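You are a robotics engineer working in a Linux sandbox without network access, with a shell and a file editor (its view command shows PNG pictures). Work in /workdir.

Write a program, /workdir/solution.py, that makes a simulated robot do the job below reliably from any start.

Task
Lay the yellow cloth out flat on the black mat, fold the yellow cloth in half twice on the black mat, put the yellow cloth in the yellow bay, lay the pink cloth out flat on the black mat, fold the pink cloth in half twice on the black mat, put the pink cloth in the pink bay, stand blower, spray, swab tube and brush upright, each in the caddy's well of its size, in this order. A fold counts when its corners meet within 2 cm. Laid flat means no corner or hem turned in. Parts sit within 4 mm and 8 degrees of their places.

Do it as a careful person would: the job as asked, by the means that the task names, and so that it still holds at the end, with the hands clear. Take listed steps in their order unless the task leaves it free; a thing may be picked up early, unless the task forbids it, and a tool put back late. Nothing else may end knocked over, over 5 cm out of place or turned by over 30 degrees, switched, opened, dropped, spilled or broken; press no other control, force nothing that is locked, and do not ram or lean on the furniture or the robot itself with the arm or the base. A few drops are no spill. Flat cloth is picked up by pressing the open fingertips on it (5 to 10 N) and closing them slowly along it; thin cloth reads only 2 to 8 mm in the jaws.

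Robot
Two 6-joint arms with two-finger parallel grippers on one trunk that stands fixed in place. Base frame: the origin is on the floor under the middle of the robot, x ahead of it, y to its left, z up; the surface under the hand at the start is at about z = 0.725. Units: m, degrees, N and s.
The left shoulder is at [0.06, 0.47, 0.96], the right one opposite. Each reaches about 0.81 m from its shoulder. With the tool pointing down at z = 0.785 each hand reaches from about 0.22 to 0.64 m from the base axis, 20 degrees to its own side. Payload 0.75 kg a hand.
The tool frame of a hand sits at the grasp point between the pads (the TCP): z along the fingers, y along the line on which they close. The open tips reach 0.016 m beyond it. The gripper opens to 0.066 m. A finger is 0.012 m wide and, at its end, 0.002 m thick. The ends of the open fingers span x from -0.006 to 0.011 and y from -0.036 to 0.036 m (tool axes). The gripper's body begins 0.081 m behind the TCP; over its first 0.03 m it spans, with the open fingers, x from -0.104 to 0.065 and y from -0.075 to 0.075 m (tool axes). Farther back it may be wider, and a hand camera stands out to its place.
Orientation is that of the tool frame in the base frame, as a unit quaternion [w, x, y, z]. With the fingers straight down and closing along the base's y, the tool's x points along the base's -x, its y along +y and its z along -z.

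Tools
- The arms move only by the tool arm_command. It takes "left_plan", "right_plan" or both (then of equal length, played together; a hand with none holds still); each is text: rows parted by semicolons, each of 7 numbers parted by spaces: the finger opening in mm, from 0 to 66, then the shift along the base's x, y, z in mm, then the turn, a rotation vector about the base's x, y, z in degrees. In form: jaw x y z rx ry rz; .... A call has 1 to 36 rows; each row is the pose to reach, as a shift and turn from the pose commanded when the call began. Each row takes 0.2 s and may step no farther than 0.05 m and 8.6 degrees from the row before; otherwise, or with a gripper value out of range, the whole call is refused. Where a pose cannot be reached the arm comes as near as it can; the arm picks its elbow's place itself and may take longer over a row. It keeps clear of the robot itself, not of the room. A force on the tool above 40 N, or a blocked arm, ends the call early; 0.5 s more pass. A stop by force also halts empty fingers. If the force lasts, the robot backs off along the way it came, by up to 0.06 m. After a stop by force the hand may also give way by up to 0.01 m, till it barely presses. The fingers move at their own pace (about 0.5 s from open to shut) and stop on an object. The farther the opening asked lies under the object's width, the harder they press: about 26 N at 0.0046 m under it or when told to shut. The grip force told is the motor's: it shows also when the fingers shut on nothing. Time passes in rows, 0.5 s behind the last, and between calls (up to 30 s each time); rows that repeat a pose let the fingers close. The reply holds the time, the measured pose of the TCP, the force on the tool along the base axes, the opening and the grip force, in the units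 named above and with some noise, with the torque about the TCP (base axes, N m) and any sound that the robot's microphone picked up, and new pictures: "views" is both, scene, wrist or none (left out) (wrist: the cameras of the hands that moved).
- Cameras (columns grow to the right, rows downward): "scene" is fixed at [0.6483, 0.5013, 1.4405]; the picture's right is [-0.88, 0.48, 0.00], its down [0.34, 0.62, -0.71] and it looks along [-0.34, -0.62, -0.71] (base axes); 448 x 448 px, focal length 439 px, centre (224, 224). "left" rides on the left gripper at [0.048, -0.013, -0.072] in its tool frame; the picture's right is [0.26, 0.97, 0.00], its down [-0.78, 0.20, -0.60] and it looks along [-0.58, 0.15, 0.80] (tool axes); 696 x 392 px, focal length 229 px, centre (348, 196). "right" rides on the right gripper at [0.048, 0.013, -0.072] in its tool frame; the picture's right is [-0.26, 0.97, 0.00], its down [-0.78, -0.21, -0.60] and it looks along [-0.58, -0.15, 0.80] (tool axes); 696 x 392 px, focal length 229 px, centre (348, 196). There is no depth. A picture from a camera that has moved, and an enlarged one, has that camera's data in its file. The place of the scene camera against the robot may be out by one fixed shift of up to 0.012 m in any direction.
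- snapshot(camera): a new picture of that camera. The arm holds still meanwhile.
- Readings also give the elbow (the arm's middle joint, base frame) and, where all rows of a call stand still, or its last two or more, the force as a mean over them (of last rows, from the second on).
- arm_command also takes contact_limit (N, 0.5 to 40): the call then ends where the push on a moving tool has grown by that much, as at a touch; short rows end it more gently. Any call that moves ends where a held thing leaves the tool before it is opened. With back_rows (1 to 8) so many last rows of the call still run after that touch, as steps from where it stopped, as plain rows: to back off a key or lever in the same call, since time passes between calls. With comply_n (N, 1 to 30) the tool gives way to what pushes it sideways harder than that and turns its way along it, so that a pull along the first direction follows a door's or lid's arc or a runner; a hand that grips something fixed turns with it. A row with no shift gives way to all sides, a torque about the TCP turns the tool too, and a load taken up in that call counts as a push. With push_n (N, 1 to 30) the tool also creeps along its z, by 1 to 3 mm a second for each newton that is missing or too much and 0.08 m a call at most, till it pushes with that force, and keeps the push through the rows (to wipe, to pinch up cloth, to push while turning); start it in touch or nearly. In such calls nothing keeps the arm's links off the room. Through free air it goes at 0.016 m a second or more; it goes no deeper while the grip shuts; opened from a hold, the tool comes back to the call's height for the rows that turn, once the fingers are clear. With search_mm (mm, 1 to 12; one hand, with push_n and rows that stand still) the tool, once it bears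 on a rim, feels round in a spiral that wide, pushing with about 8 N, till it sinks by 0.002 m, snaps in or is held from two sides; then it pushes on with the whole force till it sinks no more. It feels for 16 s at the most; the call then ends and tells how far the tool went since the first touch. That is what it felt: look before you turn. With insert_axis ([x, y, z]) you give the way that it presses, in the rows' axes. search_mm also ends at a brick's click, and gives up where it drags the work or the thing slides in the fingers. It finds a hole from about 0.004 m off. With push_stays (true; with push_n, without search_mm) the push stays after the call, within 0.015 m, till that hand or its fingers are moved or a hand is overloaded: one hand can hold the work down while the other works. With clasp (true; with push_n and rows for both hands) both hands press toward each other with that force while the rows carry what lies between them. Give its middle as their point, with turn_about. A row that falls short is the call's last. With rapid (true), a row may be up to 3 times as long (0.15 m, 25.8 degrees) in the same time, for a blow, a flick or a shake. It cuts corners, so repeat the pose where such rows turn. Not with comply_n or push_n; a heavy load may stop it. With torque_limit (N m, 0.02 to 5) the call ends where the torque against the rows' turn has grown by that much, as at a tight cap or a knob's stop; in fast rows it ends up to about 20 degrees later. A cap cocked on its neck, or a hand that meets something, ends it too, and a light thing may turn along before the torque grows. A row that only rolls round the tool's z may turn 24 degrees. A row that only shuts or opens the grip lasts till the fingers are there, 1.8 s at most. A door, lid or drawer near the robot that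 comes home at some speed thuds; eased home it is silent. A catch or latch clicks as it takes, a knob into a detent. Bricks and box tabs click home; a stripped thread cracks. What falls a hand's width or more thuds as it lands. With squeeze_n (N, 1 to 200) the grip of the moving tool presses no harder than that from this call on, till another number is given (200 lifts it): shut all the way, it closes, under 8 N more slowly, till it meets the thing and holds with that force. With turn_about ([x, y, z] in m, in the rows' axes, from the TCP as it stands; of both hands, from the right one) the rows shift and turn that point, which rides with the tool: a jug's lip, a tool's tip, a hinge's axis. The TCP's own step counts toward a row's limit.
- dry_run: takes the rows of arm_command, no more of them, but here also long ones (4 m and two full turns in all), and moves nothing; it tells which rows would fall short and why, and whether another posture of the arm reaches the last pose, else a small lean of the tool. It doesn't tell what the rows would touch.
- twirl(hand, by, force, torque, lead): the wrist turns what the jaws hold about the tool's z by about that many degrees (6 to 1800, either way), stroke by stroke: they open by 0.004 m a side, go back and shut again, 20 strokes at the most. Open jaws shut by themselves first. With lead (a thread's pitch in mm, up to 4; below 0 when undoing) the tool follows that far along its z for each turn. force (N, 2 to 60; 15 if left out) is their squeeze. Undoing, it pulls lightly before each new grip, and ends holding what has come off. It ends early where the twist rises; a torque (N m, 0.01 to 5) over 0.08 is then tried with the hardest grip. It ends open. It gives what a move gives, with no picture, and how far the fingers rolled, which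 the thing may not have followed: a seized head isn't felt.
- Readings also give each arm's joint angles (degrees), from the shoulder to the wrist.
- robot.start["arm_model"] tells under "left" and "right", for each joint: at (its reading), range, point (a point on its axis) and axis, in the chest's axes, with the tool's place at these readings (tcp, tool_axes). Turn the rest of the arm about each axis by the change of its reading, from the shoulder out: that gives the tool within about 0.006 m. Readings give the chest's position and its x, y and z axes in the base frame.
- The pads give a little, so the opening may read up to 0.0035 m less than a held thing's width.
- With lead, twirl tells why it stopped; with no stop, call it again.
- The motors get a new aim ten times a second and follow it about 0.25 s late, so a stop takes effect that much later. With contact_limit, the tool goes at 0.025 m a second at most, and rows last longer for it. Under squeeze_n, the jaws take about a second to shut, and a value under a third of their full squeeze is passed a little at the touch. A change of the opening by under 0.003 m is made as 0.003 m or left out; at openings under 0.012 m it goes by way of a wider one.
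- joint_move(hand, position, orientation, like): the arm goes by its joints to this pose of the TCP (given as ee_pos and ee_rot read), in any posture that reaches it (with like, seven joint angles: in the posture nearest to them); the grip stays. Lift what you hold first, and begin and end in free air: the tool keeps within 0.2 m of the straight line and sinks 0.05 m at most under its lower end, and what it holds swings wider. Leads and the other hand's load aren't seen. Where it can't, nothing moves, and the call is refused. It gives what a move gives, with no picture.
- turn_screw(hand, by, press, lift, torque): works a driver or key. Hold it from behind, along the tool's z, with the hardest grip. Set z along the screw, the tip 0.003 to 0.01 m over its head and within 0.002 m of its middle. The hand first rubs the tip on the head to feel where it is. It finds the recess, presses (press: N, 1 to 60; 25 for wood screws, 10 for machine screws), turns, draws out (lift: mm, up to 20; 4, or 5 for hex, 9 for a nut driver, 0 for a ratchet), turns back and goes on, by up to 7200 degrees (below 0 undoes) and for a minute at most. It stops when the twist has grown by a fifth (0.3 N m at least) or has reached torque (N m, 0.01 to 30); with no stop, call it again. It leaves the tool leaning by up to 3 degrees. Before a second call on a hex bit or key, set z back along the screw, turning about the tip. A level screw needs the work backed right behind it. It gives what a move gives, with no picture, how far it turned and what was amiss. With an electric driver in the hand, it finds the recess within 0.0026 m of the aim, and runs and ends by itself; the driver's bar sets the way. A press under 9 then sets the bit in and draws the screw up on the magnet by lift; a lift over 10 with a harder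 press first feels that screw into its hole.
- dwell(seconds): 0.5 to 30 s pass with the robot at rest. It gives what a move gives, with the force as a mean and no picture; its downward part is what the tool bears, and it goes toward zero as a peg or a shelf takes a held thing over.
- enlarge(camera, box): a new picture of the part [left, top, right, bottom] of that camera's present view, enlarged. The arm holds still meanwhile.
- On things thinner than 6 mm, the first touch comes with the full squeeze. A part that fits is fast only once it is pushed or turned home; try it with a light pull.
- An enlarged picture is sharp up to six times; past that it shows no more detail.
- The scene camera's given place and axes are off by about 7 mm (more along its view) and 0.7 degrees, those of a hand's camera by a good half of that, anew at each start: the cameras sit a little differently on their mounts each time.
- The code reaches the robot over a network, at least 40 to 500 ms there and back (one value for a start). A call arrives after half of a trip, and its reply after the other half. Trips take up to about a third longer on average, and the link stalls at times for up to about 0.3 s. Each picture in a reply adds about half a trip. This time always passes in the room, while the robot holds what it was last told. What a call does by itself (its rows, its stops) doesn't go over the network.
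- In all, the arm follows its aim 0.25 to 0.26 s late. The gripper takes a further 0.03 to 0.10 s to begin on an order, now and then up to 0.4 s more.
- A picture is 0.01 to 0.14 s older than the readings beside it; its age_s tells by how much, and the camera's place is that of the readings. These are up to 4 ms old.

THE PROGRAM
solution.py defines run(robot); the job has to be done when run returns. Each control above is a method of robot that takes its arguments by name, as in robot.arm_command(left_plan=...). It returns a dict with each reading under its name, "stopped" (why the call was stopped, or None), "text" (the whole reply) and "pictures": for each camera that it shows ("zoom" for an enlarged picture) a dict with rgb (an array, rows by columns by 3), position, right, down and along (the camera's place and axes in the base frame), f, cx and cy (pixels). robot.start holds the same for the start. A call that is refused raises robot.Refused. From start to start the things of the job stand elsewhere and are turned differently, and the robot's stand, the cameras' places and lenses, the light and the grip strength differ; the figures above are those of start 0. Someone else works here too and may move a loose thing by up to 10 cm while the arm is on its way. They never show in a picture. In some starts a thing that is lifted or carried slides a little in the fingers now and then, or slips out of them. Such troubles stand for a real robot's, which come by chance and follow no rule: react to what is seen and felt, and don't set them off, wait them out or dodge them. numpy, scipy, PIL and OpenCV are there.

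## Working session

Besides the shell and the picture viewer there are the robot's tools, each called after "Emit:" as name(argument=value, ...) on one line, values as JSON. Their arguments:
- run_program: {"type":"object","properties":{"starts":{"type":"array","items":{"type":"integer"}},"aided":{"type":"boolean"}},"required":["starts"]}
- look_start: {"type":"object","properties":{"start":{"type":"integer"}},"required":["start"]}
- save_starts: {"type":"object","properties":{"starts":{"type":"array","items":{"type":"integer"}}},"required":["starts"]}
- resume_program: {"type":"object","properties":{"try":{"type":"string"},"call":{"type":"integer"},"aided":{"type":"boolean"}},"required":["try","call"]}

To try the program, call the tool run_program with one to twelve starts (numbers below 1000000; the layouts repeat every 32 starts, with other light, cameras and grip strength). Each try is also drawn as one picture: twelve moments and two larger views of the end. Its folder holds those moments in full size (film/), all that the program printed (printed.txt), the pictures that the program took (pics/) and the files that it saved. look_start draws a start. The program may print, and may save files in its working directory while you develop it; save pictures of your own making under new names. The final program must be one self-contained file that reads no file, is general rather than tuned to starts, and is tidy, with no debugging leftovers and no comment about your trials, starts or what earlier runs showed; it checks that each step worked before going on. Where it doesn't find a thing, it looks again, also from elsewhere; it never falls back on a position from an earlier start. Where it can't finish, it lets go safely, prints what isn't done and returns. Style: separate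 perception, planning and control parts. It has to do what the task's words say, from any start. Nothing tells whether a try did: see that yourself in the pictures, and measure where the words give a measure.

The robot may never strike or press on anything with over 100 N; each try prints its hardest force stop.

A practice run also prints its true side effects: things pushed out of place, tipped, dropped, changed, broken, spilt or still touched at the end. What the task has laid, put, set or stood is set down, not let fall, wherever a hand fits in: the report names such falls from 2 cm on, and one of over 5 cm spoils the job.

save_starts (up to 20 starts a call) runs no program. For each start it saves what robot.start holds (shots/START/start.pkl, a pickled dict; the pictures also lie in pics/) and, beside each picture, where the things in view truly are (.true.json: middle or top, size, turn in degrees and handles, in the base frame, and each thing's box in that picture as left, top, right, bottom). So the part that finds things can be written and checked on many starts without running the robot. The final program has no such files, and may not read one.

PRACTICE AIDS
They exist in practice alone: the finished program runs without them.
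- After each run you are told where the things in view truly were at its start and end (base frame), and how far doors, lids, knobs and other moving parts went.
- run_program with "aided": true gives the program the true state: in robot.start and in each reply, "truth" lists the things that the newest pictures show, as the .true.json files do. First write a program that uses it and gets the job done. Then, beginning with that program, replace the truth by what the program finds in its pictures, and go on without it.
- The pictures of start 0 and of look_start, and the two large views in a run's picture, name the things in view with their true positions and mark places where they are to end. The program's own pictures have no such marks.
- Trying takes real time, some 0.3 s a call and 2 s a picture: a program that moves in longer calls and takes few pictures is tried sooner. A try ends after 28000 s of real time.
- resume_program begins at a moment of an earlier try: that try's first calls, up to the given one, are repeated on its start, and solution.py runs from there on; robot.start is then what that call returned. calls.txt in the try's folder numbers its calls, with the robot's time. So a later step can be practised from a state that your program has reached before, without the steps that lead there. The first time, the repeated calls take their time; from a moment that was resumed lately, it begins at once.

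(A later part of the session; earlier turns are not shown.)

```bash
cd /workdir; wc -l src/*.py dev/*.py; cat src/a_geometry.py src/b_perception.py
```

```text
   179 src/a_geometry.py
   264 src/b_perception.py
   153 src/b_perception2.py
   207 src/b_perception3.py
    83 src/c_planning.py
   403 src/c_planning2.py
   103 src/c_planning3.py
   259 src/d_control.py
    47 src/e_job.py
   238 src/e_job2.py
   182 src/e_job3.py
    80 dev/base.py
    14 dev/build.py
    19 dev/crop.py
   110 dev/dbg.py
    16 dev/fr.py
    22 dev/gfit.py
    37 dev/gfit2.py
     7 dev/lg.py
    11 dev/m.py
     9 dev/mont.py
    21 dev/ov.py
    10 dev/pk.py
    60 dev/pnp.py
    23 dev/rows.py
    25 dev/runs.py
    16 dev/seq.py
  2230 dev/sol.py
    29 dev/t1.py
     8 dev/t10.py
    23 dev/t2.py
    11 dev/t3.py
     9 dev/t4.py
    11 dev/t5.py
    20 dev/t6.py
    13 dev/t7.py
    18 dev/t8.py
    16 dev/t9.py
     8 dev/tr.py
    10 dev/x1.py
    32 dev/x10.py
    18 dev/x11.py
    28 dev/x12.py
    20 dev/x13.py
    20 dev/x14.py
    16 dev/x15.py
     5 dev/x16.py
    17 dev/x17.py
    22 dev/x18.py
    19 dev/x19.py
    14 dev/x2.py
    21 dev/x20.py
    27 dev/x21.py
     5 dev/x22.py
     5 dev/x23.py
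    18 dev/x3.py
    18 dev/x4.py
     9 dev/x5.py
    25 dev/x6.py
    10 dev/x7.py
    15 dev/x8.py
    22 dev/x9.py
   266 dev/xlib.py
  5656 total
"""Lays out, folds and stows two cloths, then stands four tools in the caddy's wells.

Parts: geometry and kinematics, perception, planning, control, and the job itself.
All places are in the base frame (m), corrected by a calibration that the program
makes at the start from the outlines of the mat and the bays.
"""
import itertools
import re
from dataclasses import dataclass, field

import cv2
import numpy as np
from scipy import ndimage
from scipy.optimize import least_squares
from scipy.spatial.transform import Rotation

HANDS = ("left", "right")

# Sizes of the things of the job.
TABLE_Z = 0.725
MAT_Z = 0.727
MAT_SIZE = np.array([0.3085, 0.3285])
CLOTH_Z = 0.729
BAY_Z = 0.7295
BAY_PITCH = 0.168
BAY_FRAME_INSIDE = 0.135
CADDY_BOX = np.array([[-0.17, -0.138], [0.17, 0.086]])
CADDY_TOP = 0.753
CLOTH_SIDE = 0.254

# Sizes of the gripper.
TIP_REACH = 0.016
FULL_OPEN = 66.0


# --------------------------------------------------------------------------------------
# Geometry and kinematics
# --------------------------------------------------------------------------------------
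UP = np.array([0.0, 0.0, 1.0])


def norm(v):
    return float(np.linalg.norm(v))


def unit(v):
    v = np.asarray(v, float)
    return v / max(norm(v), 1e-12)


def at_height(xy, z):
    return np.array([xy[0], xy[1], z], float)


def heading(v):
    return float(np.degrees(np.arctan2(v[1], v[0])))


def direction(degrees):
    return np.array([np.cos(np.radians(degrees)), np.sin(np.radians(degrees))])


def left_of(v):
    return np.array([-v[1], v[0]])


def wrap(degrees, period=360.0):
    return (degrees + period / 2) % period - period / 2


def turn(vector):
    """Rotation matrix of a rotation vector in radians."""
    return cv2.Rodrigues(np.asarray(vector, float))[0]


def turn_vector(matrix):
    return Rotation.from_matrix(matrix).as_rotvec()


def about_z(degrees):
    return turn([0, 0, np.radians(degrees)])


def about_y(degrees):
    return turn([0, np.radians(degrees), 0])


def tool_axes(yaw, lean=0.0, lean_toward=None):
    """Fingers down, the camera looking toward heading `yaw`, the fingers closing across
    it; the tips then lean by `lean` degrees toward that heading or another one."""
    toward = yaw if lean_toward is None else lean_toward
    return about_z(toward) @ about_y(-lean) @ about_z(yaw - toward) @ about_y(180)


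@dataclass
class Pose:
    p: np.ndarray
    R: np.ndarray

    def __matmul__(self, other):
        return Pose(self.p + self.R @ other.p, self.R @ other.R)

    def inverse(self):
        return Pose(-self.R.T @ self.p, self.R.T)

    def apply(self, points):
        return np.asarray(points) @ self.R.T + self.p

    def shifted(self, shift):
        return Pose(self.p + shift, self.R)

    def toward(self, other, share):
        spin = turn_vector(other.R @ self.R.T)
        return Pose(self.p + share * (other.p - self.p), turn(share * spin) @ self.R)

    def angle_to(self, other):
        return float(np.degrees(norm(turn_vector(other.R @ self.R.T))))

    @property
    def tip(self):
        return self.p + TIP_REACH * self.R[:, 2]


def tip_pose(tip, axes):
    """The tool pose that puts the fingertips at `tip`."""
    return Pose(np.asarray(tip, float) - TIP_REACH * axes[:, 2], axes)


def flat_pose(x, y, yaw):
    """A frame that lies in the table's plane (yaw in radians)."""
    return Pose(np.array([x, y, 0.0]), turn([0, 0, yaw]))


class Kinematics:
    """One arm: a base turn, a shoulder and an elbow in one plane, and a spherical wrist."""

    MOVING = [0, 1, 3, 4, 5, 6]

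    def __init__(self, model, chest):
        at = np.radians(model["at"])[self.MOVING]
        points = np.array(model["point"])[self.MOVING] + chest
        self.limits = np.radians(model["range"])[self.MOVING]
        self.shoulder, elbow, wrist = points[1], points[2], points[4]
        self.upper, self.fore = norm(elbow - self.shoulder), norm(wrist - elbow)
        self.hand = norm(np.array(model["tcp"]) + chest - wrist)
        self.bend = np.arccos(unit(elbow - self.shoulder)[2]) - at[1]
        self.sense = np.sign(model["axis"][0][2])

    def forward(self, q):
        base = turn([0, 0, self.sense * q[0]])
        fore = base @ turn([0, q[1] + q[2], 0])
        axes = fore @ turn([0, 0, self.sense * q[3]]) @ turn([0, q[4], 0]) @ turn([0, 0, self.sense * q[5]])
        upper = base @ [np.sin(q[1] + self.bend), 0, np.cos(q[1] + self.bend)]
        return Pose(self.shoulder + self.upper * upper + self.fore * fore[:, 2] + self.hand * axes[:, 2], axes)

    def inverse(self, pose):
        """Joint angles with the elbow up and the wrist bent down, and the length that the arm has to spare."""
        reach = pose.p - self.hand * pose.R[:, 2] - self.shoulder
        span, swing = norm(reach), np.arctan2(reach[1], reach[0])
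        inner = np.arccos(np.clip((self.upper ** 2 + span ** 2 - self.fore ** 2) / (2 * self.upper * span), -1, 1))
        outer = np.arccos(np.clip((self.fore ** 2 + span ** 2 - self.upper ** 2) / (2 * self.fore * span), -1, 1))
        slope = np.arccos(reach[2] / span)
        wrist = (turn([0, 0, swing]) @ turn([0, slope + outer, 0])).T @ pose.R
        roll = np.arctan2(wrist[1, 2], wrist[0, 2])
        pitch = np.arccos(np.clip(wrist[2, 2], -1, 1))
        spin = np.arctan2(wrist[2, 1], -wrist[2, 0])
        shoulder = slope - inner - self.bend
        q = np.array([self.sense * swing, shoulder, slope + outer - shoulder, self.sense * roll, pitch, self.sense * spin])
        lowest = min(slope, self.limits[1, 1] + self.bend)
        elbow = self.upper * np.array([np.sin(lowest), np.cos(lowest)])
        return q, self.fore - norm(np.array([np.hypot(*reach[:2]), reach[2]]) - elbow)

    def reaches(self, pose, spare=0.012):
        """Whether the pose is in reach, away from the joints' ends, the trunk and a straight wrist."""
        q, left_over = self.inverse(pose)
        margin = np.radians([5, 0, 5, 45, 5, 12])
        inside = np.all(q >= self.limits[:, 0] + margin) and np.all(q <= self.limits[:, 1] - margin)
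        off_trunk = norm((pose.p - self.hand * pose.R[:, 2])[:2]) > 0.235
        return bool(left_over >= spare and inside and off_trunk and q[4] > np.radians(12))


# --------------------------------------------------------------------------------------
# Perception: cameras and calibration
# --------------------------------------------------------------------------------------
class Calibration:
    """What is amiss in the readings: for each arm its joints' zeros, its stand and its
    camera's mount; for the scene camera its mount; and the places of mat and caddy."""

    SPREAD = {"joints": np.radians([1.5, 1, 1, 3, 2, 2]), "stand": [0.002] * 3,
              "mount": [0.005] * 3 + [0.007] * 3, "scene": [0.012] * 3 + [0.015] * 3, "place": [0.2, 0.2, 0.5]}

    def __init__(self, kinematics, start):
        self.kinematics = kinematics
        self.in_tool = {hand: read_pose(start, hand).inverse() @ camera_pose(start["pictures"][hand]) for hand in HANDS}
        self.values = {(hand, part): np.zeros(len(self.SPREAD[part]))
                       for hand in HANDS for part in ("joints", "stand", "mount")}
        self.values["scene", "scene"] = np.zeros(6)

    def correction(self, hand, q):
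        """The motion that takes a pose as read at these joint angles to the true one."""
        arm = self.kinematics[hand]
        true = arm.forward(q + self.values[hand, "joints"]).shifted(self.values[hand, "stand"])
        return true @ arm.forward(q).inverse()

    def as_read(self, hand, pose):
        """The pose that the arm reads when its tool is truly at `pose`."""
        q, _ = self.kinematics[hand].inverse(pose.shifted(-self.values[hand, "stand"]))
        return self.correction(hand, q - self.values[hand, "joints"]).inverse() @ pose

    def mount(self, camera):
        error = self.values[camera, "scene" if camera == "scene" else "mount"]
        return Pose(error[:3], turn(error[3:]))

    def camera_in_tool(self, hand):
        return self.in_tool[hand] @ self.mount(hand)

    def place(self, thing):
        return flat_pose(*self.values[thing, "place"])


class View:
    """A picture with its camera's calibrated pose (x right, y down, z along the view)."""

    def __init__(self, picture, camera, calibration, reading):
        self.rgb, self.camera, self.calibration = picture["rgb"], camera, calibration
        self.f, self.centre = picture["f"], np.array([picture["cx"], picture["cy"]]) - 0.5
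        self.as_read = camera_pose(picture)
        if camera != "scene":
            self.joints, self.opening = joint_angles(reading, camera), reading[camera + "_width"]
        self.update()

    def update(self):
        self.pose = self.as_read @ self.calibration.mount(self.camera)
        if self.camera != "scene":
            self.pose = self.calibration.correction(self.camera, self.joints) @ self.pose

    def project(self, points, pose=None):
        """Pixels and depths of points."""
        pose = pose or self.pose
        local = (np.asarray(points) - pose.p) @ pose.R
        return self.centre + self.f * local[..., :2] / np.maximum(local[..., 2:], 1e-3), local[..., 2]

    def rays(self, pixels):
        flat = (np.asarray(pixels, float) - self.centre) / self.f
        return np.concatenate([flat, np.ones_like(flat[..., :1])], axis=-1) @ self.pose.R.T

    def on_level(self, pixels, z):
        rays = self.rays(pixels)
        return self.pose.p + rays * (z - self.pose.p[2]) / np.minimum(rays[..., 2:], -1e-3)

    def free(self, margin=4):
        """Mask of the pixels that the hand's own fingers do not cover."""
        covered = np.zeros(self.rgb.shape[:2], np.uint8)
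        if self.camera != "scene":
            camera = self.calibration.camera_in_tool(self.camera)
            for side in (-1, 1):
                for section in zip(FINGER_SECTIONS, FINGER_SECTIONS[1:]):
                    corners = np.array([(x, side * (self.opening / 2 + y), z) for z, xs, ys in section
                                        for x in xs for y in ys])
                    shares = np.linspace(0, 1, 9)[:, None, None, None]
                    pixels, depth = self.project((corners[:, None] * shares + corners * (1 - shares)).reshape(-1, 3), camera)
                    if (depth > 0.004).any():
                        cv2.fillConvexPoly(covered, cv2.convexHull(pixels[depth > 0.004].astype(np.int32)), 1)
            covered = cv2.dilate(covered, cv2.getStructuringElement(cv2.MORPH_ELLIPSE, (2 * margin + 1,) * 2))
        return covered == 0


# Cross-sections of a finger: z, the span in x and the span outward from its pad (tool axes).
FINGER_SECTIONS = [(0.0165, (-0.0065, 0.0065), (0.0, 0.003)), (-0.042, (-0.020, 0.019), (0.0, 0.022)),
                   (-0.048, (-0.03, 0.026), (0.0, 0.024)), (-0.060, (-0.04, 0.033), (0.0, 0.024)),
                   (-0.081, (-0.06, 0.033), (0.0, 0.024))]


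def joint_angles(reading, hand):
    return np.radians(reading[hand + "_joint angles"])[Kinematics.MOVING]


def camera_pose(picture):
    axes = np.stack([picture["right"], picture["down"], picture["along"]], axis=1)
    return Pose(np.array(picture["position"], float), Rotation.from_matrix(axes).as_matrix())


def read_pose(reading, hand):
    w, x, y, z = reading[hand + "_ee_rot"]
    return Pose(np.array(reading[hand + "_ee_pos"], float), Rotation.from_quat([x, y, z, w]).as_matrix())


@dataclass
class Grid:
    """A plan of part of the table: rows run along the base's x, columns along its y."""

    low: np.ndarray
    high: np.ndarray
    step: float

    @property
    def shape(self):
        return tuple(np.ceil((np.asarray(self.high) - self.low) / self.step).astype(int))

    def places(self, cells):
        return self.low + np.asarray(cells, float) * self.step

    def cells(self, places):
        return (np.asarray(places)[..., :2] - self.low) / self.step

    def points(self, z):
        flat = self.places(np.moveaxis(np.indices(self.shape), 0, -1))
        return np.concatenate([flat, np.broadcast_to(z, self.shape)[..., None]], axis=-1)

    def sample(self, view, image, z, usable=None):
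        """An image of the view as it would look from above, and where it is known."""
        pixels, depth = view.project(self.points(z))
        pixels = pixels.astype(np.float32)
        usable = view.free() if usable is None else usable
        known = cv2.remap(usable.astype(np.uint8), pixels, None, cv2.INTER_NEAREST) > 0
        return cv2.remap(image, pixels, None, cv2.INTER_LINEAR, borderMode=cv2.BORDER_REPLICATE), known & (depth > 0.02)


def colour_strength(rgb, colour):
    """How strongly each pixel shows a colour: about 0 on grey, 0.3 and more on the colour."""
    r, g, b = np.moveaxis(cv2.GaussianBlur(rgb.astype(np.float32), (0, 0), 0.7), -1, 0)
    excess = {"yellow": np.minimum(g - b - 0.25 * r, 3 * (g - 0.55 * r)) * 0.7,
              "pink": np.minimum(r - g - 0.08 * r, 4 * (b - g) + 0.35 * r),
              "green": np.minimum(g - r, 2 * (g - b)) - 0.1 * g,
              "blue": np.minimum(b - r - 0.15 * b, 3 * (b - g) + 0.1 * b),
              "orange": np.minimum(np.minimum(r - b - 0.4 * r, 3 * (0.68 * r - g)), 3 * (g - b) - 0.2 * r),
              "red": np.minimum(1.5 * (0.64 * r - np.maximum(g, b)), 3 * (b - g) + 0.6 * r)}[colour]
    return excess / (np.maximum(np.maximum(r, g), b) + 15)


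def brightness(rgb):
    return np.log(cv2.GaussianBlur(rgb.astype(np.float32).mean(axis=2), (0, 0), 0.7) + 10)


@dataclass
class Outline:
    """Points along straight edges of a thing, in its own frame, with the direction in
    which the named channel of the picture rises across them."""

    thing: str
    channel: str
    points: np.ndarray
    outward: np.ndarray


def square_outline(thing, channel, centre, size, z, count):
    points, outward = [], []
    for axis, side in itertools.product((0, 1), (-1, 1)):
        normal, along = np.eye(3)[axis] * side, np.eye(3)[1 - axis]
        steps = np.linspace(-1, 1, count)[:, None] * (size[1 - axis] / 2 - 0.014)
        points.append(at_height(centre, z) + normal * size[axis] / 2 + steps * along)
        outward.append(np.tile(normal, (count, 1)))
    return Outline(thing, channel, np.concatenate(points), np.concatenate(outward))


BAY_CENTRES = {"yellow": np.array([-BAY_PITCH / 2, 0.0]), "pink": np.array([BAY_PITCH / 2, 0.0])}
OUTLINES = [square_outline("mat", "bright", (0, 0), MAT_SIZE, MAT_Z, 30)] + [
    square_outline("caddy", colour, centre, [BAY_FRAME_INSIDE] * 2, BAY_Z, 10) for colour, centre in BAY_CENTRES.items()]


def channel_of(rgb, name):
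    return brightness(rgb) * 0.5 if name == "bright" else colour_strength(rgb, name)


def search_place(view, thing):
    """Rough place (x, y, yaw) of the mat or the caddy in one view, and the contrast of
    its outline there, by trying all places and turns."""
    grid = Grid(np.array([0.05, -0.9]), np.array([0.95, 0.5]), 0.005)
    outlines = [outline for outline in OUTLINES if outline.thing == thing]
    plans = []
    for outline in outlines:
        plan, known = grid.sample(view, channel_of(view.rgb, outline.channel), outline.points[0, 2], view.free(20))
        plans.append(np.where(known, cv2.GaussianBlur(plan, (0, 0), 0.8), np.nan))
    best, pad = (0.0, None), 60
    plans = [np.pad(plan, pad, constant_values=np.nan) for plan in plans]
    rows, columns = grid.shape
    for yaw in np.radians(np.arange(-90, 90, 5) if thing == "mat" else np.arange(-180, 180, 5)):
        frame, total, count = flat_pose(0, 0, yaw), np.zeros(grid.shape, np.float32), 0
        for outline, plan in zip(outlines, plans):
            for point, outward in zip(outline.points[1::3], outline.outward[1::3]):
                cells = (pad + np.round(frame.apply(point + outward * gap)[:2] / grid.step).astype(int) for gap in (-0.016, 0.006, 0.035))
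                inner, outer, beyond = (plan[row:row + rows, column:column + columns] for row, column in cells)
                rise = outer - (inner if thing == "mat" else np.fmax(np.fmax(inner, beyond), 0.0))
                total += np.clip(np.nan_to_num(rise), -0.3, 0.3)
                count += 1
        cell = np.unravel_index(total.argmax(), total.shape)
        if total[cell] / count > best[0]:
            best = (float(total[cell] / count), np.array([*grid.places(cell), yaw]))
    return best


def match_edges(view, outline, reach):
    """Seeks each point's edge within `reach` pixels. Gives points, pixels and normals."""
    frame = view.calibration.place(outline.thing)
    pixels, depth = view.project(frame.apply(outline.points))
    along = view.project(frame.apply(outline.points + 1e-3 * np.cross(UP, outline.outward)))[0] - pixels
    across = view.project(frame.apply(outline.points + 1e-3 * outline.outward))[0] - pixels
    normals = along[:, ::-1] * [1, -1] / (np.linalg.norm(along, axis=1, keepdims=True) + 1e-9)
    normals *= np.sign((normals * across).sum(axis=1, keepdims=True))
    steps = np.arange(-reach - 2, reach + 2.01, 0.5)
    lines = np.moveaxis((pixels[:, None] + normals[:, None] * steps[:, None])[..., ::-1], -1, 0)
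    usable = ndimage.map_coordinates(view.free(max(4, int(reach))).astype(np.uint8), lines, order=0) > 0
    values = ndimage.map_coordinates(channel_of(view.rgb, outline.channel), lines, order=1, mode="nearest")
    linear = np.exp(2 * values) if outline.channel == "bright" else values
    clear = usable[:, 4:] & usable[:, :-4]
    rise, strength = (np.where(clear, v[:, 4:] - v[:, :-4], 0.0) for v in (linear, values))
    peak, row = np.clip(rise.argmax(axis=1), 1, rise.shape[1] - 2), np.arange(len(rise))
    before, top, after = (rise[row, peak + k] for k in (-1, 0, 1))
    good = (depth > 0.03) & (strength[row, peak] > 0.1) & (before > 0) & (after > 0) & (top >= np.maximum(before, after))
    offset = steps[2:-2][peak] + 0.25 * (before - after) / np.minimum(before - 2 * top + after, -1e-9)
    return outline.points[good], (pixels + normals * offset[:, None])[good], normals[good]


def fit_outlines(calibration, views, unknowns, reaches, outlines=OUTLINES):
    """Adjusts the named values so that the outlines fall on their edges in the views.
    Gives the number of edge points that then fit within a pixel."""
    outlines = [outline for outline in outlines if (outline.thing, "place") in calibration.values]
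    spread = np.concatenate([calibration.SPREAD[part] for _, part in unknowns])
    expected = np.concatenate([calibration.values[key] * (key[1] == "place") for key in unknowns])
    ends = np.cumsum([len(calibration.values[key]) for key in unknowns])[:-1]

    def misses(scaled, matches):
        calibration.values.update(zip(unknowns, np.split(expected + scaled * spread, ends)))
        for view in views:
            view.update()
        frames = {outline.thing: calibration.place(outline.thing) for outline in outlines}
        return np.concatenate([((view.project(frames[thing].apply(points))[0] - pixels) * normals).sum(axis=1)
                               for view, thing, points, pixels, normals in matches])

    scaled = (np.concatenate([calibration.values[key] for key in unknowns]) - expected) / spread
    for reach in reaches:
        for view in views:
            view.update()
        matches = [(view, outline.thing, *match_edges(view, outline, reach)) for view in views for outline in outlines]
        scale = max(reach / 5, 0.4)
        for _ in range(3):
            miss = misses(scaled, matches)
            weight = 1 / np.sqrt(1 + (miss / scale) ** 2) / max(scale, 1.0)
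            slope = np.stack([(misses(scaled + 1e-4 * step, matches) - miss) / 1e-4 for step in np.eye(len(scaled))], axis=1)
            slope *= weight[:, None]
            scaled = scaled - np.linalg.solve(slope.T @ slope + np.eye(len(scaled)), slope.T @ (miss * weight) + scaled)
        miss = misses(scaled, matches)
    return int((np.abs(miss) < 1.0).sum())
```

```bash
cd /workdir; cat src/b_perception3.py src/c_planning3.py
```

```text
# --------------------------------------------------------------------------------------
# Perception: the cleaning tools and their wells
# --------------------------------------------------------------------------------------
@dataclass(frozen=True)
class Item:
    """A round thing that goes into a well. Its profile gives, from the foot up, heights and
    radii in mm and the colour of the band below. Its frame sits at its foot."""

    name: str
    colour: str
    profile: tuple
    grip_height: float
    squeeze: float
    well_x: float
    bore: float

    @property
    def heights(self):
        return np.array([height for height, _, _ in self.profile]) / 1000

    @property
    def radii(self):
        return np.array([radius for _, radius, _ in self.profile]) / 1000

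    @property
    def colour_height(self):
        lengths = np.diff(self.heights) * [colour == self.colour for _, _, colour in self.profile[1:]]
        return float(np.average(self.heights[1:] - np.diff(self.heights) / 2, weights=lengths))

    def circles(self, count=32):
        ring = np.array([at_height(direction(angle), 0.0) for angle in np.arange(count) * 360 / count])
        return self.radii[:, None, None] * ring + self.heights[:, None, None] * UP

    def distance(self, pose, points):
        """How far the nearest of the points is from the item's surface."""
        local = pose.inverse().apply(np.reshape(points, (-1, 3)))
        heights = np.linspace(0, self.heights[-1], 20)
        beside = np.maximum(np.linalg.norm(local[:, :2], axis=1, keepdims=True) - np.interp(heights, self.heights, self.radii), 0)
        return float(np.hypot(beside, local[:, 2:] - heights).min())


ITEMS = (
    Item("blower", "green", ((0, 16.5, ""), (4, 18, "green"), (12, 19, "green"), (37, 19, "green"), (51, 17, "green"),
                             (60, 11.5, "green"), (65, 6, "green"), (104, 2, "white")), 0.042, 12.0, 0.077, 0.0208),
    Item("spray", "blue", ((0, 15, ""), (2, 16, "blue"), (32, 16, "blue"), (63, 16, "white"), (72, 16, "blue"),
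                           (79, 13, "blue"), (79, 9.5, "blue"), (102, 9.5, "white"), (104, 8, "white")), 0.052, 25.0, 0.020, 0.0178),
    Item("swab tube", "orange", ((0, 13, ""), (64, 13, "white"), (78, 13, "orange")), 0.048, 20.0, -0.034, 0.0148),
    Item("brush", "red", ((0, 9, ""), (2, 10, "red"), (44, 10, "red"), (54, 8.7, "red"), (64, 8.6, "grey"),
                          (83, 10.3, "black"), (88, 7, "black")), 0.045, 25.0, -0.084, 0.012))
WELL_ROW = -0.110
WELL_FLOOR = 0.729
WELL_RIM = 0.003


def upright(place, z):
    return Pose(at_height(place, z), np.eye(3))


class Figure:
    """How an item at a pose would look in a view: its bands as polygons, the nearest last."""

    def __init__(self, view, item, pose):
        circles, eye = item.circles(), pose.inverse().apply(view.pose.p)
        pixels = np.clip(view.project(pose.apply(circles))[0], -5e3, 5e3)
        self.bands = []
        for k in sorted(range(1, len(circles)), key=lambda k: -abs(item.heights[k - 1:k + 1].mean() - eye[2])):
            points, flat = np.concatenate(circles[k - 1:k + 1]), np.concatenate(pixels[k - 1:k + 1])
            hull = cv2.convexHull(flat.astype(np.float32), returnPoints=False)[:, 0]
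            sides = np.roll(flat[hull], -1, axis=0) - flat[hull]
            normals = sides[:, ::-1] * [1, -1] / (np.linalg.norm(sides, axis=1, keepdims=True) + 1e-9)
            self.bands.append((item.profile[k][2], points[hull], flat[hull], normals))

    def colours_at(self, pixels):
        colours = np.full(len(pixels), "", dtype=object)
        for colour, _, corners, normals in self.bands:
            colours[(pixels @ normals.T < (corners * normals).sum(axis=1)).all(axis=1)] = colour
        return colours

    def edges(self):
        """Points in the item's frame at which its colour changes, and the normals there in the picture."""
        found = []
        for colour, points, corners, normals in self.bands:
            sides = np.linalg.norm(np.roll(corners, -1, axis=0) - corners, axis=1)
            run = np.concatenate([[0], np.cumsum(sides)])
            side, share = np.divmod(np.interp(np.linspace(0, run[-1], 90, endpoint=False), run, np.arange(len(run))), 1)
            side, share = side.astype(int) % len(sides), share[:, None]
            spatial, flat = ((1 - share) * ends[side] + share * ends[(side + 1) % len(sides)] for ends in (points, corners))
            shown = (self.colours_at(flat - 0.3 * normals[side]) == colour) & (self.colours_at(flat + 0.3 * normals[side]) != colour)
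            found.append(np.hstack([spatial, normals[side]])[shown])
        return np.hsplit(np.concatenate(found), [3])

    def mask(self, shape, colour=None, margin=0):
        """The pixels that it covers, or that show one of its colours."""
        covered = np.zeros(shape[:2], np.uint8)
        for band, _, corners, _ in self.bands:
            cv2.fillConvexPoly(covered, np.round(corners).astype(np.int32), int(colour in (None, band)))
        return cv2.dilate(covered, np.ones((2 * margin + 1,) * 2, np.uint8)) > 0


class ItemFinder:
    """Fits items to the edges in one view. `usable` marks the pixels that nothing else covers."""

    def __init__(self, view, usable=None):
        self.view, self.usable = view, view.free(5) if usable is None else usable
        self.tones = np.log(cv2.GaussianBlur(view.rgb.astype(np.float32), (0, 0), 0.9) + 18)

    def contrast(self, pixels, normals, gap=1.5):
        """The change of tone across each of the pixels; NaN where it cannot be seen."""
        sides = [(pixels + way * gap * normals).astype(np.float32) for way in (-1, 1)]
        before, after = (cv2.remap(self.tones, side, None, cv2.INTER_LINEAR) for side in sides)
        seen = np.all([cv2.remap(self.usable.astype(np.uint8), side, None, cv2.INTER_NEAREST) for side in sides], axis=0)
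        return np.where(seen, np.linalg.norm(after - before, axis=-1), np.nan)

    def best_of(self, item, poses):
        """Of poses that are much alike, the one whose outline lies most on edges."""
        points, normals = Figure(self.view, item, poses[len(poses) // 2]).edges()
        pixels = np.array([self.view.project(pose.apply(points))[0] for pose in poses])
        return poses[np.nansum(np.minimum(self.contrast(pixels, normals, 2.5), 0.5) - 0.1, axis=1).argmax()]

    def refine(self, item, guess, spread):
        """Draws the outline on to the nearest edges. `spread` says how far the item may shift
        and turn about its grip, in its own axes."""
        pivot, scaled = Pose(item.grip_height * UP, np.eye(3)), np.zeros(6)

        def pose_of(change):
            return guess @ pivot @ Pose((change * spread)[:3], turn((change * spread)[3:])) @ pivot.inverse()

        for reach in (7, 4, 2.5):
            points, normals = Figure(self.view, item, pose_of(scaled)).edges()
            pixels, steps = self.view.project(pose_of(scaled).apply(points))[0], np.arange(-reach, reach + 0.1, 0.25)
            contrast = np.nan_to_num(self.contrast(pixels + steps[:, None, None] * normals, normals))
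            peak = contrast.argmax(axis=0)
            trust = np.clip(contrast.max(axis=0) / 0.3, 0, 1) * (peak > 0) * (peak < len(steps) - 1)
            pixels = pixels + steps[peak, None] * normals
            for _ in range(3):
                miss, *moved = (((self.view.project(pose_of(scaled + step).apply(points))[0] - pixels) * normals).sum(axis=1)
                                for step in (0.0, *1e-3 * np.eye(6)))
                weight = 0.4 * trust / np.hypot(1, miss / (reach / 3))
                slope = (np.array(moved) - miss).T / 1e-3 * weight[:, None]
                scaled = scaled - np.linalg.solve(slope.T @ slope + np.eye(6), slope.T @ (miss * weight) + scaled)
        return pose_of(scaled)

    def match(self, item, pose):
        """From 0 to 1: how much of the outline lies on edges, and of the coloured part shows its colour."""
        figure = Figure(self.view, item, pose)
        points, normals = figure.edges()
        pixels = self.view.project(pose.apply(points))[0]
        on, *beside = self.contrast(pixels + np.array([0, -3.5, 3.5])[:, None, None] * normals, normals)
        coloured = colour_strength(self.view.rgb, item.colour)[figure.mask(self.usable.shape, item.colour) & self.usable]
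        if len(coloured) < 20 or np.isfinite(on).mean() < 0.4:
            return 0.0
        sharp = (on > 0.06) & (on > np.nan_to_num(np.fmin(*beside)) * 1.3)
        return float(min(sharp[np.isfinite(on)].mean(), 1.25 * (coloured > 0.04).mean()))

    def standing_near(self, item, place, reach, z=TABLE_Z):
        """The upright item within reach of a place, and how well it matches."""
        steps = np.linspace(-reach, reach, 21)
        pose = self.best_of(item, [upright(place[:2] + shift, z) for shift in itertools.product(steps, steps)])
        pose = self.refine(item, pose, np.array([0.005, 0.005, 0, 0, 0, 0]))
        return pose, self.match(item, pose)

    def held_near(self, item, guess, tool):
        """The item in the fingers, where it may have slid and swung, and how well it matches."""
        pivot, closing = Pose(item.grip_height * UP, np.eye(3)), guess.R.T @ tool.R[:, 1]
        pose = self.best_of(item, [guess @ pivot @ Pose(slide * UP, turn(swing * closing)) @ pivot.inverse()
                                   for slide in np.linspace(-0.016, 0.016, 21) for swing in np.linspace(-0.3, 0.3, 25)])
        pose = self.refine(item, self.refine(item, pose, np.array([3, 3, 4, 40, 40, 0]) / 1000), np.array([1, 1, 2, 20, 20, 0]) / 1000)
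        return pose, self.match(item, pose)

    def patches(self, item):
        """Where the largest patches of the item's colour lie in the picture. Dark brown does not pass for orange."""
        red = self.view.rgb[..., 0]
        lit = red > (item.colour == "orange") * 0.4 * np.percentile(red, 97)
        patches, _ = ndimage.label((colour_strength(self.view.rgb, item.colour) > 0.2) & lit & self.usable)
        sizes = np.bincount(patches.ravel())[1:]
        return [np.argwhere(patches == 1 + k).mean(axis=0)[::-1] for k in np.argsort(-sizes)[:3] if sizes[k] >= 25]

    def standing(self, item):
        """The upright item anywhere on the table, and how well it matches."""
        places = [self.view.on_level(patch, TABLE_Z + item.colour_height) for patch in self.patches(item)]
        found = [self.standing_near(item, place, 0.025) for place in places if 0.1 < place[0] < 0.9 and abs(place[1]) < 0.85]
        return max(found, key=lambda entry: entry[1], default=(None, 0.0))


def find_well(view, item, near, reach, usable=None):
    """The middle of the light rim of the item's well within `reach` of a place, and the
    share of its round that shows clearly."""
    step = 0.0004 if reach < 0.03 else 0.001
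    edge = reach + item.bore + 0.008
    grid = Grid(near[:2] - edge, near[:2] + edge, step)
    plan, known = grid.sample(view, brightness(view.rgb), CADDY_TOP, usable)
    plan = np.where(known, plan, np.nan)
    count = int(2 * reach / step)

    def ring(angle, radius):
        row, column = np.round((edge - reach + radius * direction(angle)) / step).astype(int)
        return plan[row:row + count, column:column + count]

    score = np.zeros((count, count))
    for angle in range(0, 360, 6):
        inside, rim, outside = (ring(angle, item.bore + share * WELL_RIM) for share in (-0.6, 0.5, 1.6))
        score += np.nan_to_num(np.clip(rim - inside, -0.4, 0.4) + np.clip(rim - outside, -0.15, 0.25))
    score = cv2.GaussianBlur(score, (0, 0), 0.0006 / step)
    cell = np.array(np.unravel_index(score.argmax(), score.shape))
    return near[:2] - reach + cell * step, float(score.max() / 60 / 0.65)


# --------------------------------------------------------------------------------------
# Planning: the cleaning tools
# --------------------------------------------------------------------------------------
ITEM_TOP = TABLE_Z + max(item.heights[-1] for item in ITEMS)
SIGHTING_HEIGHT = CADDY_TOP + 0.028


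def hand_surface(opening):
    """Points on the fingers, the underside of the gripper's body and its camera (tool frame)."""
    sections = np.array([(z, *xs, ys[1]) for z, xs, ys in FINGER_SECTIONS])[::-1]
    points = []
    for z in np.arange(TIP_REACH, -0.081, -0.012):
        low, high, thick = (np.interp(z, sections[:, 0], sections[:, k]) for k in (1, 2, 3))
        points += [(x, side * (opening / 2000 + y), z) for x in np.linspace(low, high, 4) for y in (0, thick) for side in (-1, 1)]
    points += itertools.product(np.linspace(-0.104, 0.065, 10), np.linspace(-0.075, 0.075, 9), (-0.081, -0.11))
    points += itertools.product((0.035, 0.055, 0.075), (-0.012, 0.013, 0.038), (-0.06, -0.075))
    return np.array(points)


def clearance(points, obstacles):
    """How far points keep from the items that stand about, 25 mm at the most."""
    return min([0.025] + [item.distance(pose, points) for item, pose in obstacles.items()])


@dataclass
class Hold:
    """How the hand meets an upright item: the camera's heading, the fingers' lean that way, and their opening."""

    item: Item
    yaw: float
    lean: float
    opening: float

    def at(self, foot):
        """The tool's pose when the item's foot is there."""
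        return Pose(foot + (self.item.grip_height + 0.004 * np.sin(np.radians(self.lean))) * UP, tool_axes(self.yaw, self.lean))


def rate_hold(arm, hold, foot, rise, obstacles):
    """The cost of coming down on a place from so much higher, or None where it cannot be done."""
    poses = [hold.at(foot + height * UP) for height in np.linspace(0, rise, 4)]
    if not all(arm.reaches(pose) for pose in poses):
        return None
    surface = hand_surface(hold.opening)
    gap = clearance([pose.apply(surface) for pose in poses], obstacles)
    twist = abs(wrap(hold.yaw - radial(arm, foot)))
    straight_wrist = max(0.0, 35 - np.degrees(arm.inverse(poses[0])[0][4]))
    cost = (hold.lean / 30) ** 2 + (twist / 120) ** 2 + 6 * (max(0.0, 0.018 - gap) / 0.015) ** 2 + (straight_wrist / 15) ** 2
    return cost if gap > 0.003 else None


def best_hold(arm, item, foot, rise, obstacles, leans, openings):
    """The handiest way to hold the item at a place and its cost, or None."""
    best = None
    for lean, twist, opening in itertools.product(leans, sorted(range(-120, 121, 15), key=abs), openings):
        hold = Hold(item, radial(arm, foot) + twist, lean, opening)
        if best is None or (lean / 30) ** 2 + (twist / 120) ** 2 < best[1]:
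            cost = rate_hold(arm, hold, foot, rise, obstacles)
            cost = None if cost is None else cost + 0.4 * (opening < openings[0])
            best = (hold, cost) if cost is not None and (best is None or cost < best[1]) else best
    return best


def plan_holds(arm, item, foot, well, obstacles):
    """Holds of the same lean for taking the item up and for setting it in its well, or None."""
    width, found = 2000 * item.radii.max(), []
    for lean in range(0, 46, 5):
        pick = best_hold(arm, item, foot, 0.075, obstacles, [lean], [min(width + 24, FULL_OPEN), width + 14])
        place = pick and best_hold(arm, item, at_height(well, WELL_FLOOR), 0.075, obstacles, [lean], [width + 10])
        if place:
            found.append((pick[1] + place[1], pick[0], place[0]))
        if found and min(entry[0] for entry in found) < 2 * ((lean + 5) / 30) ** 2:
            break
    return min(found, key=lambda entry: entry[0])[1:] if found else None


def carrying_path(arm, pick, place, start, end, obstacles):
    """Tool poses that take the item from one foot place to over another, as low as is clear."""
    item, turning = pick.item, wrap(place.yaw - radial(arm, end)) - wrap(pick.yaw - radial(arm, start))
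    surface, body = hand_surface(2000 * item.radii.max()), item.circles(8)
    lowest, found = CADDY_TOP + 0.02, []
    vias = [(start + end) / 2, np.array([start[0], end[1] - 0.045, 0.0]), np.array([end[0], start[1], 0.0]),
            np.array([start[0], end[1] + 0.06, 0.0]), (start + end) / 2 + [0.0, 0.1, 0.0]]
    for height, via in itertools.product((lowest, lowest + 0.03, ITEM_TOP + 0.018), vias):
        feet = [at_height(foot, height) for foot in [start] + between(start, via, 8) + between(via, end, 8)]
        yaws = [radial(arm, foot) + wrap(pick.yaw - radial(arm, start)) + share * turning
                for foot, share in zip(feet, np.linspace(0, 1, len(feet)))]
        poses = [Hold(item, yaw, pick.lean, 0.0).at(foot) for foot, yaw in zip(feet, yaws)]
        if can_follow(arm, poses):
            gap = clearance(np.concatenate([np.concatenate([pose.apply(surface), (body + foot).reshape(-1, 3)])
                                            for pose, foot in zip(poses[1:-1], feet[1:-1])]), obstacles)
            found.append((gap, poses + [place.at(at_height(end, SIGHTING_HEIGHT))]))
            if gap > 0.012:
                break
    return max(found, key=lambda entry: entry[0])[1] if found else None


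def run_up(arm, pose):
    """A pose a little over another, from which every joint moves the way it does in going on down."""
    above = arm.inverse(pose.shifted(0.012 * UP))[0]
    return arm.forward(above + np.sign(above - arm.inverse(pose)[0] + 1e-9) * np.radians([0.5, 0.5, 1.0, 1.0, 1.0, 1.0]))
```

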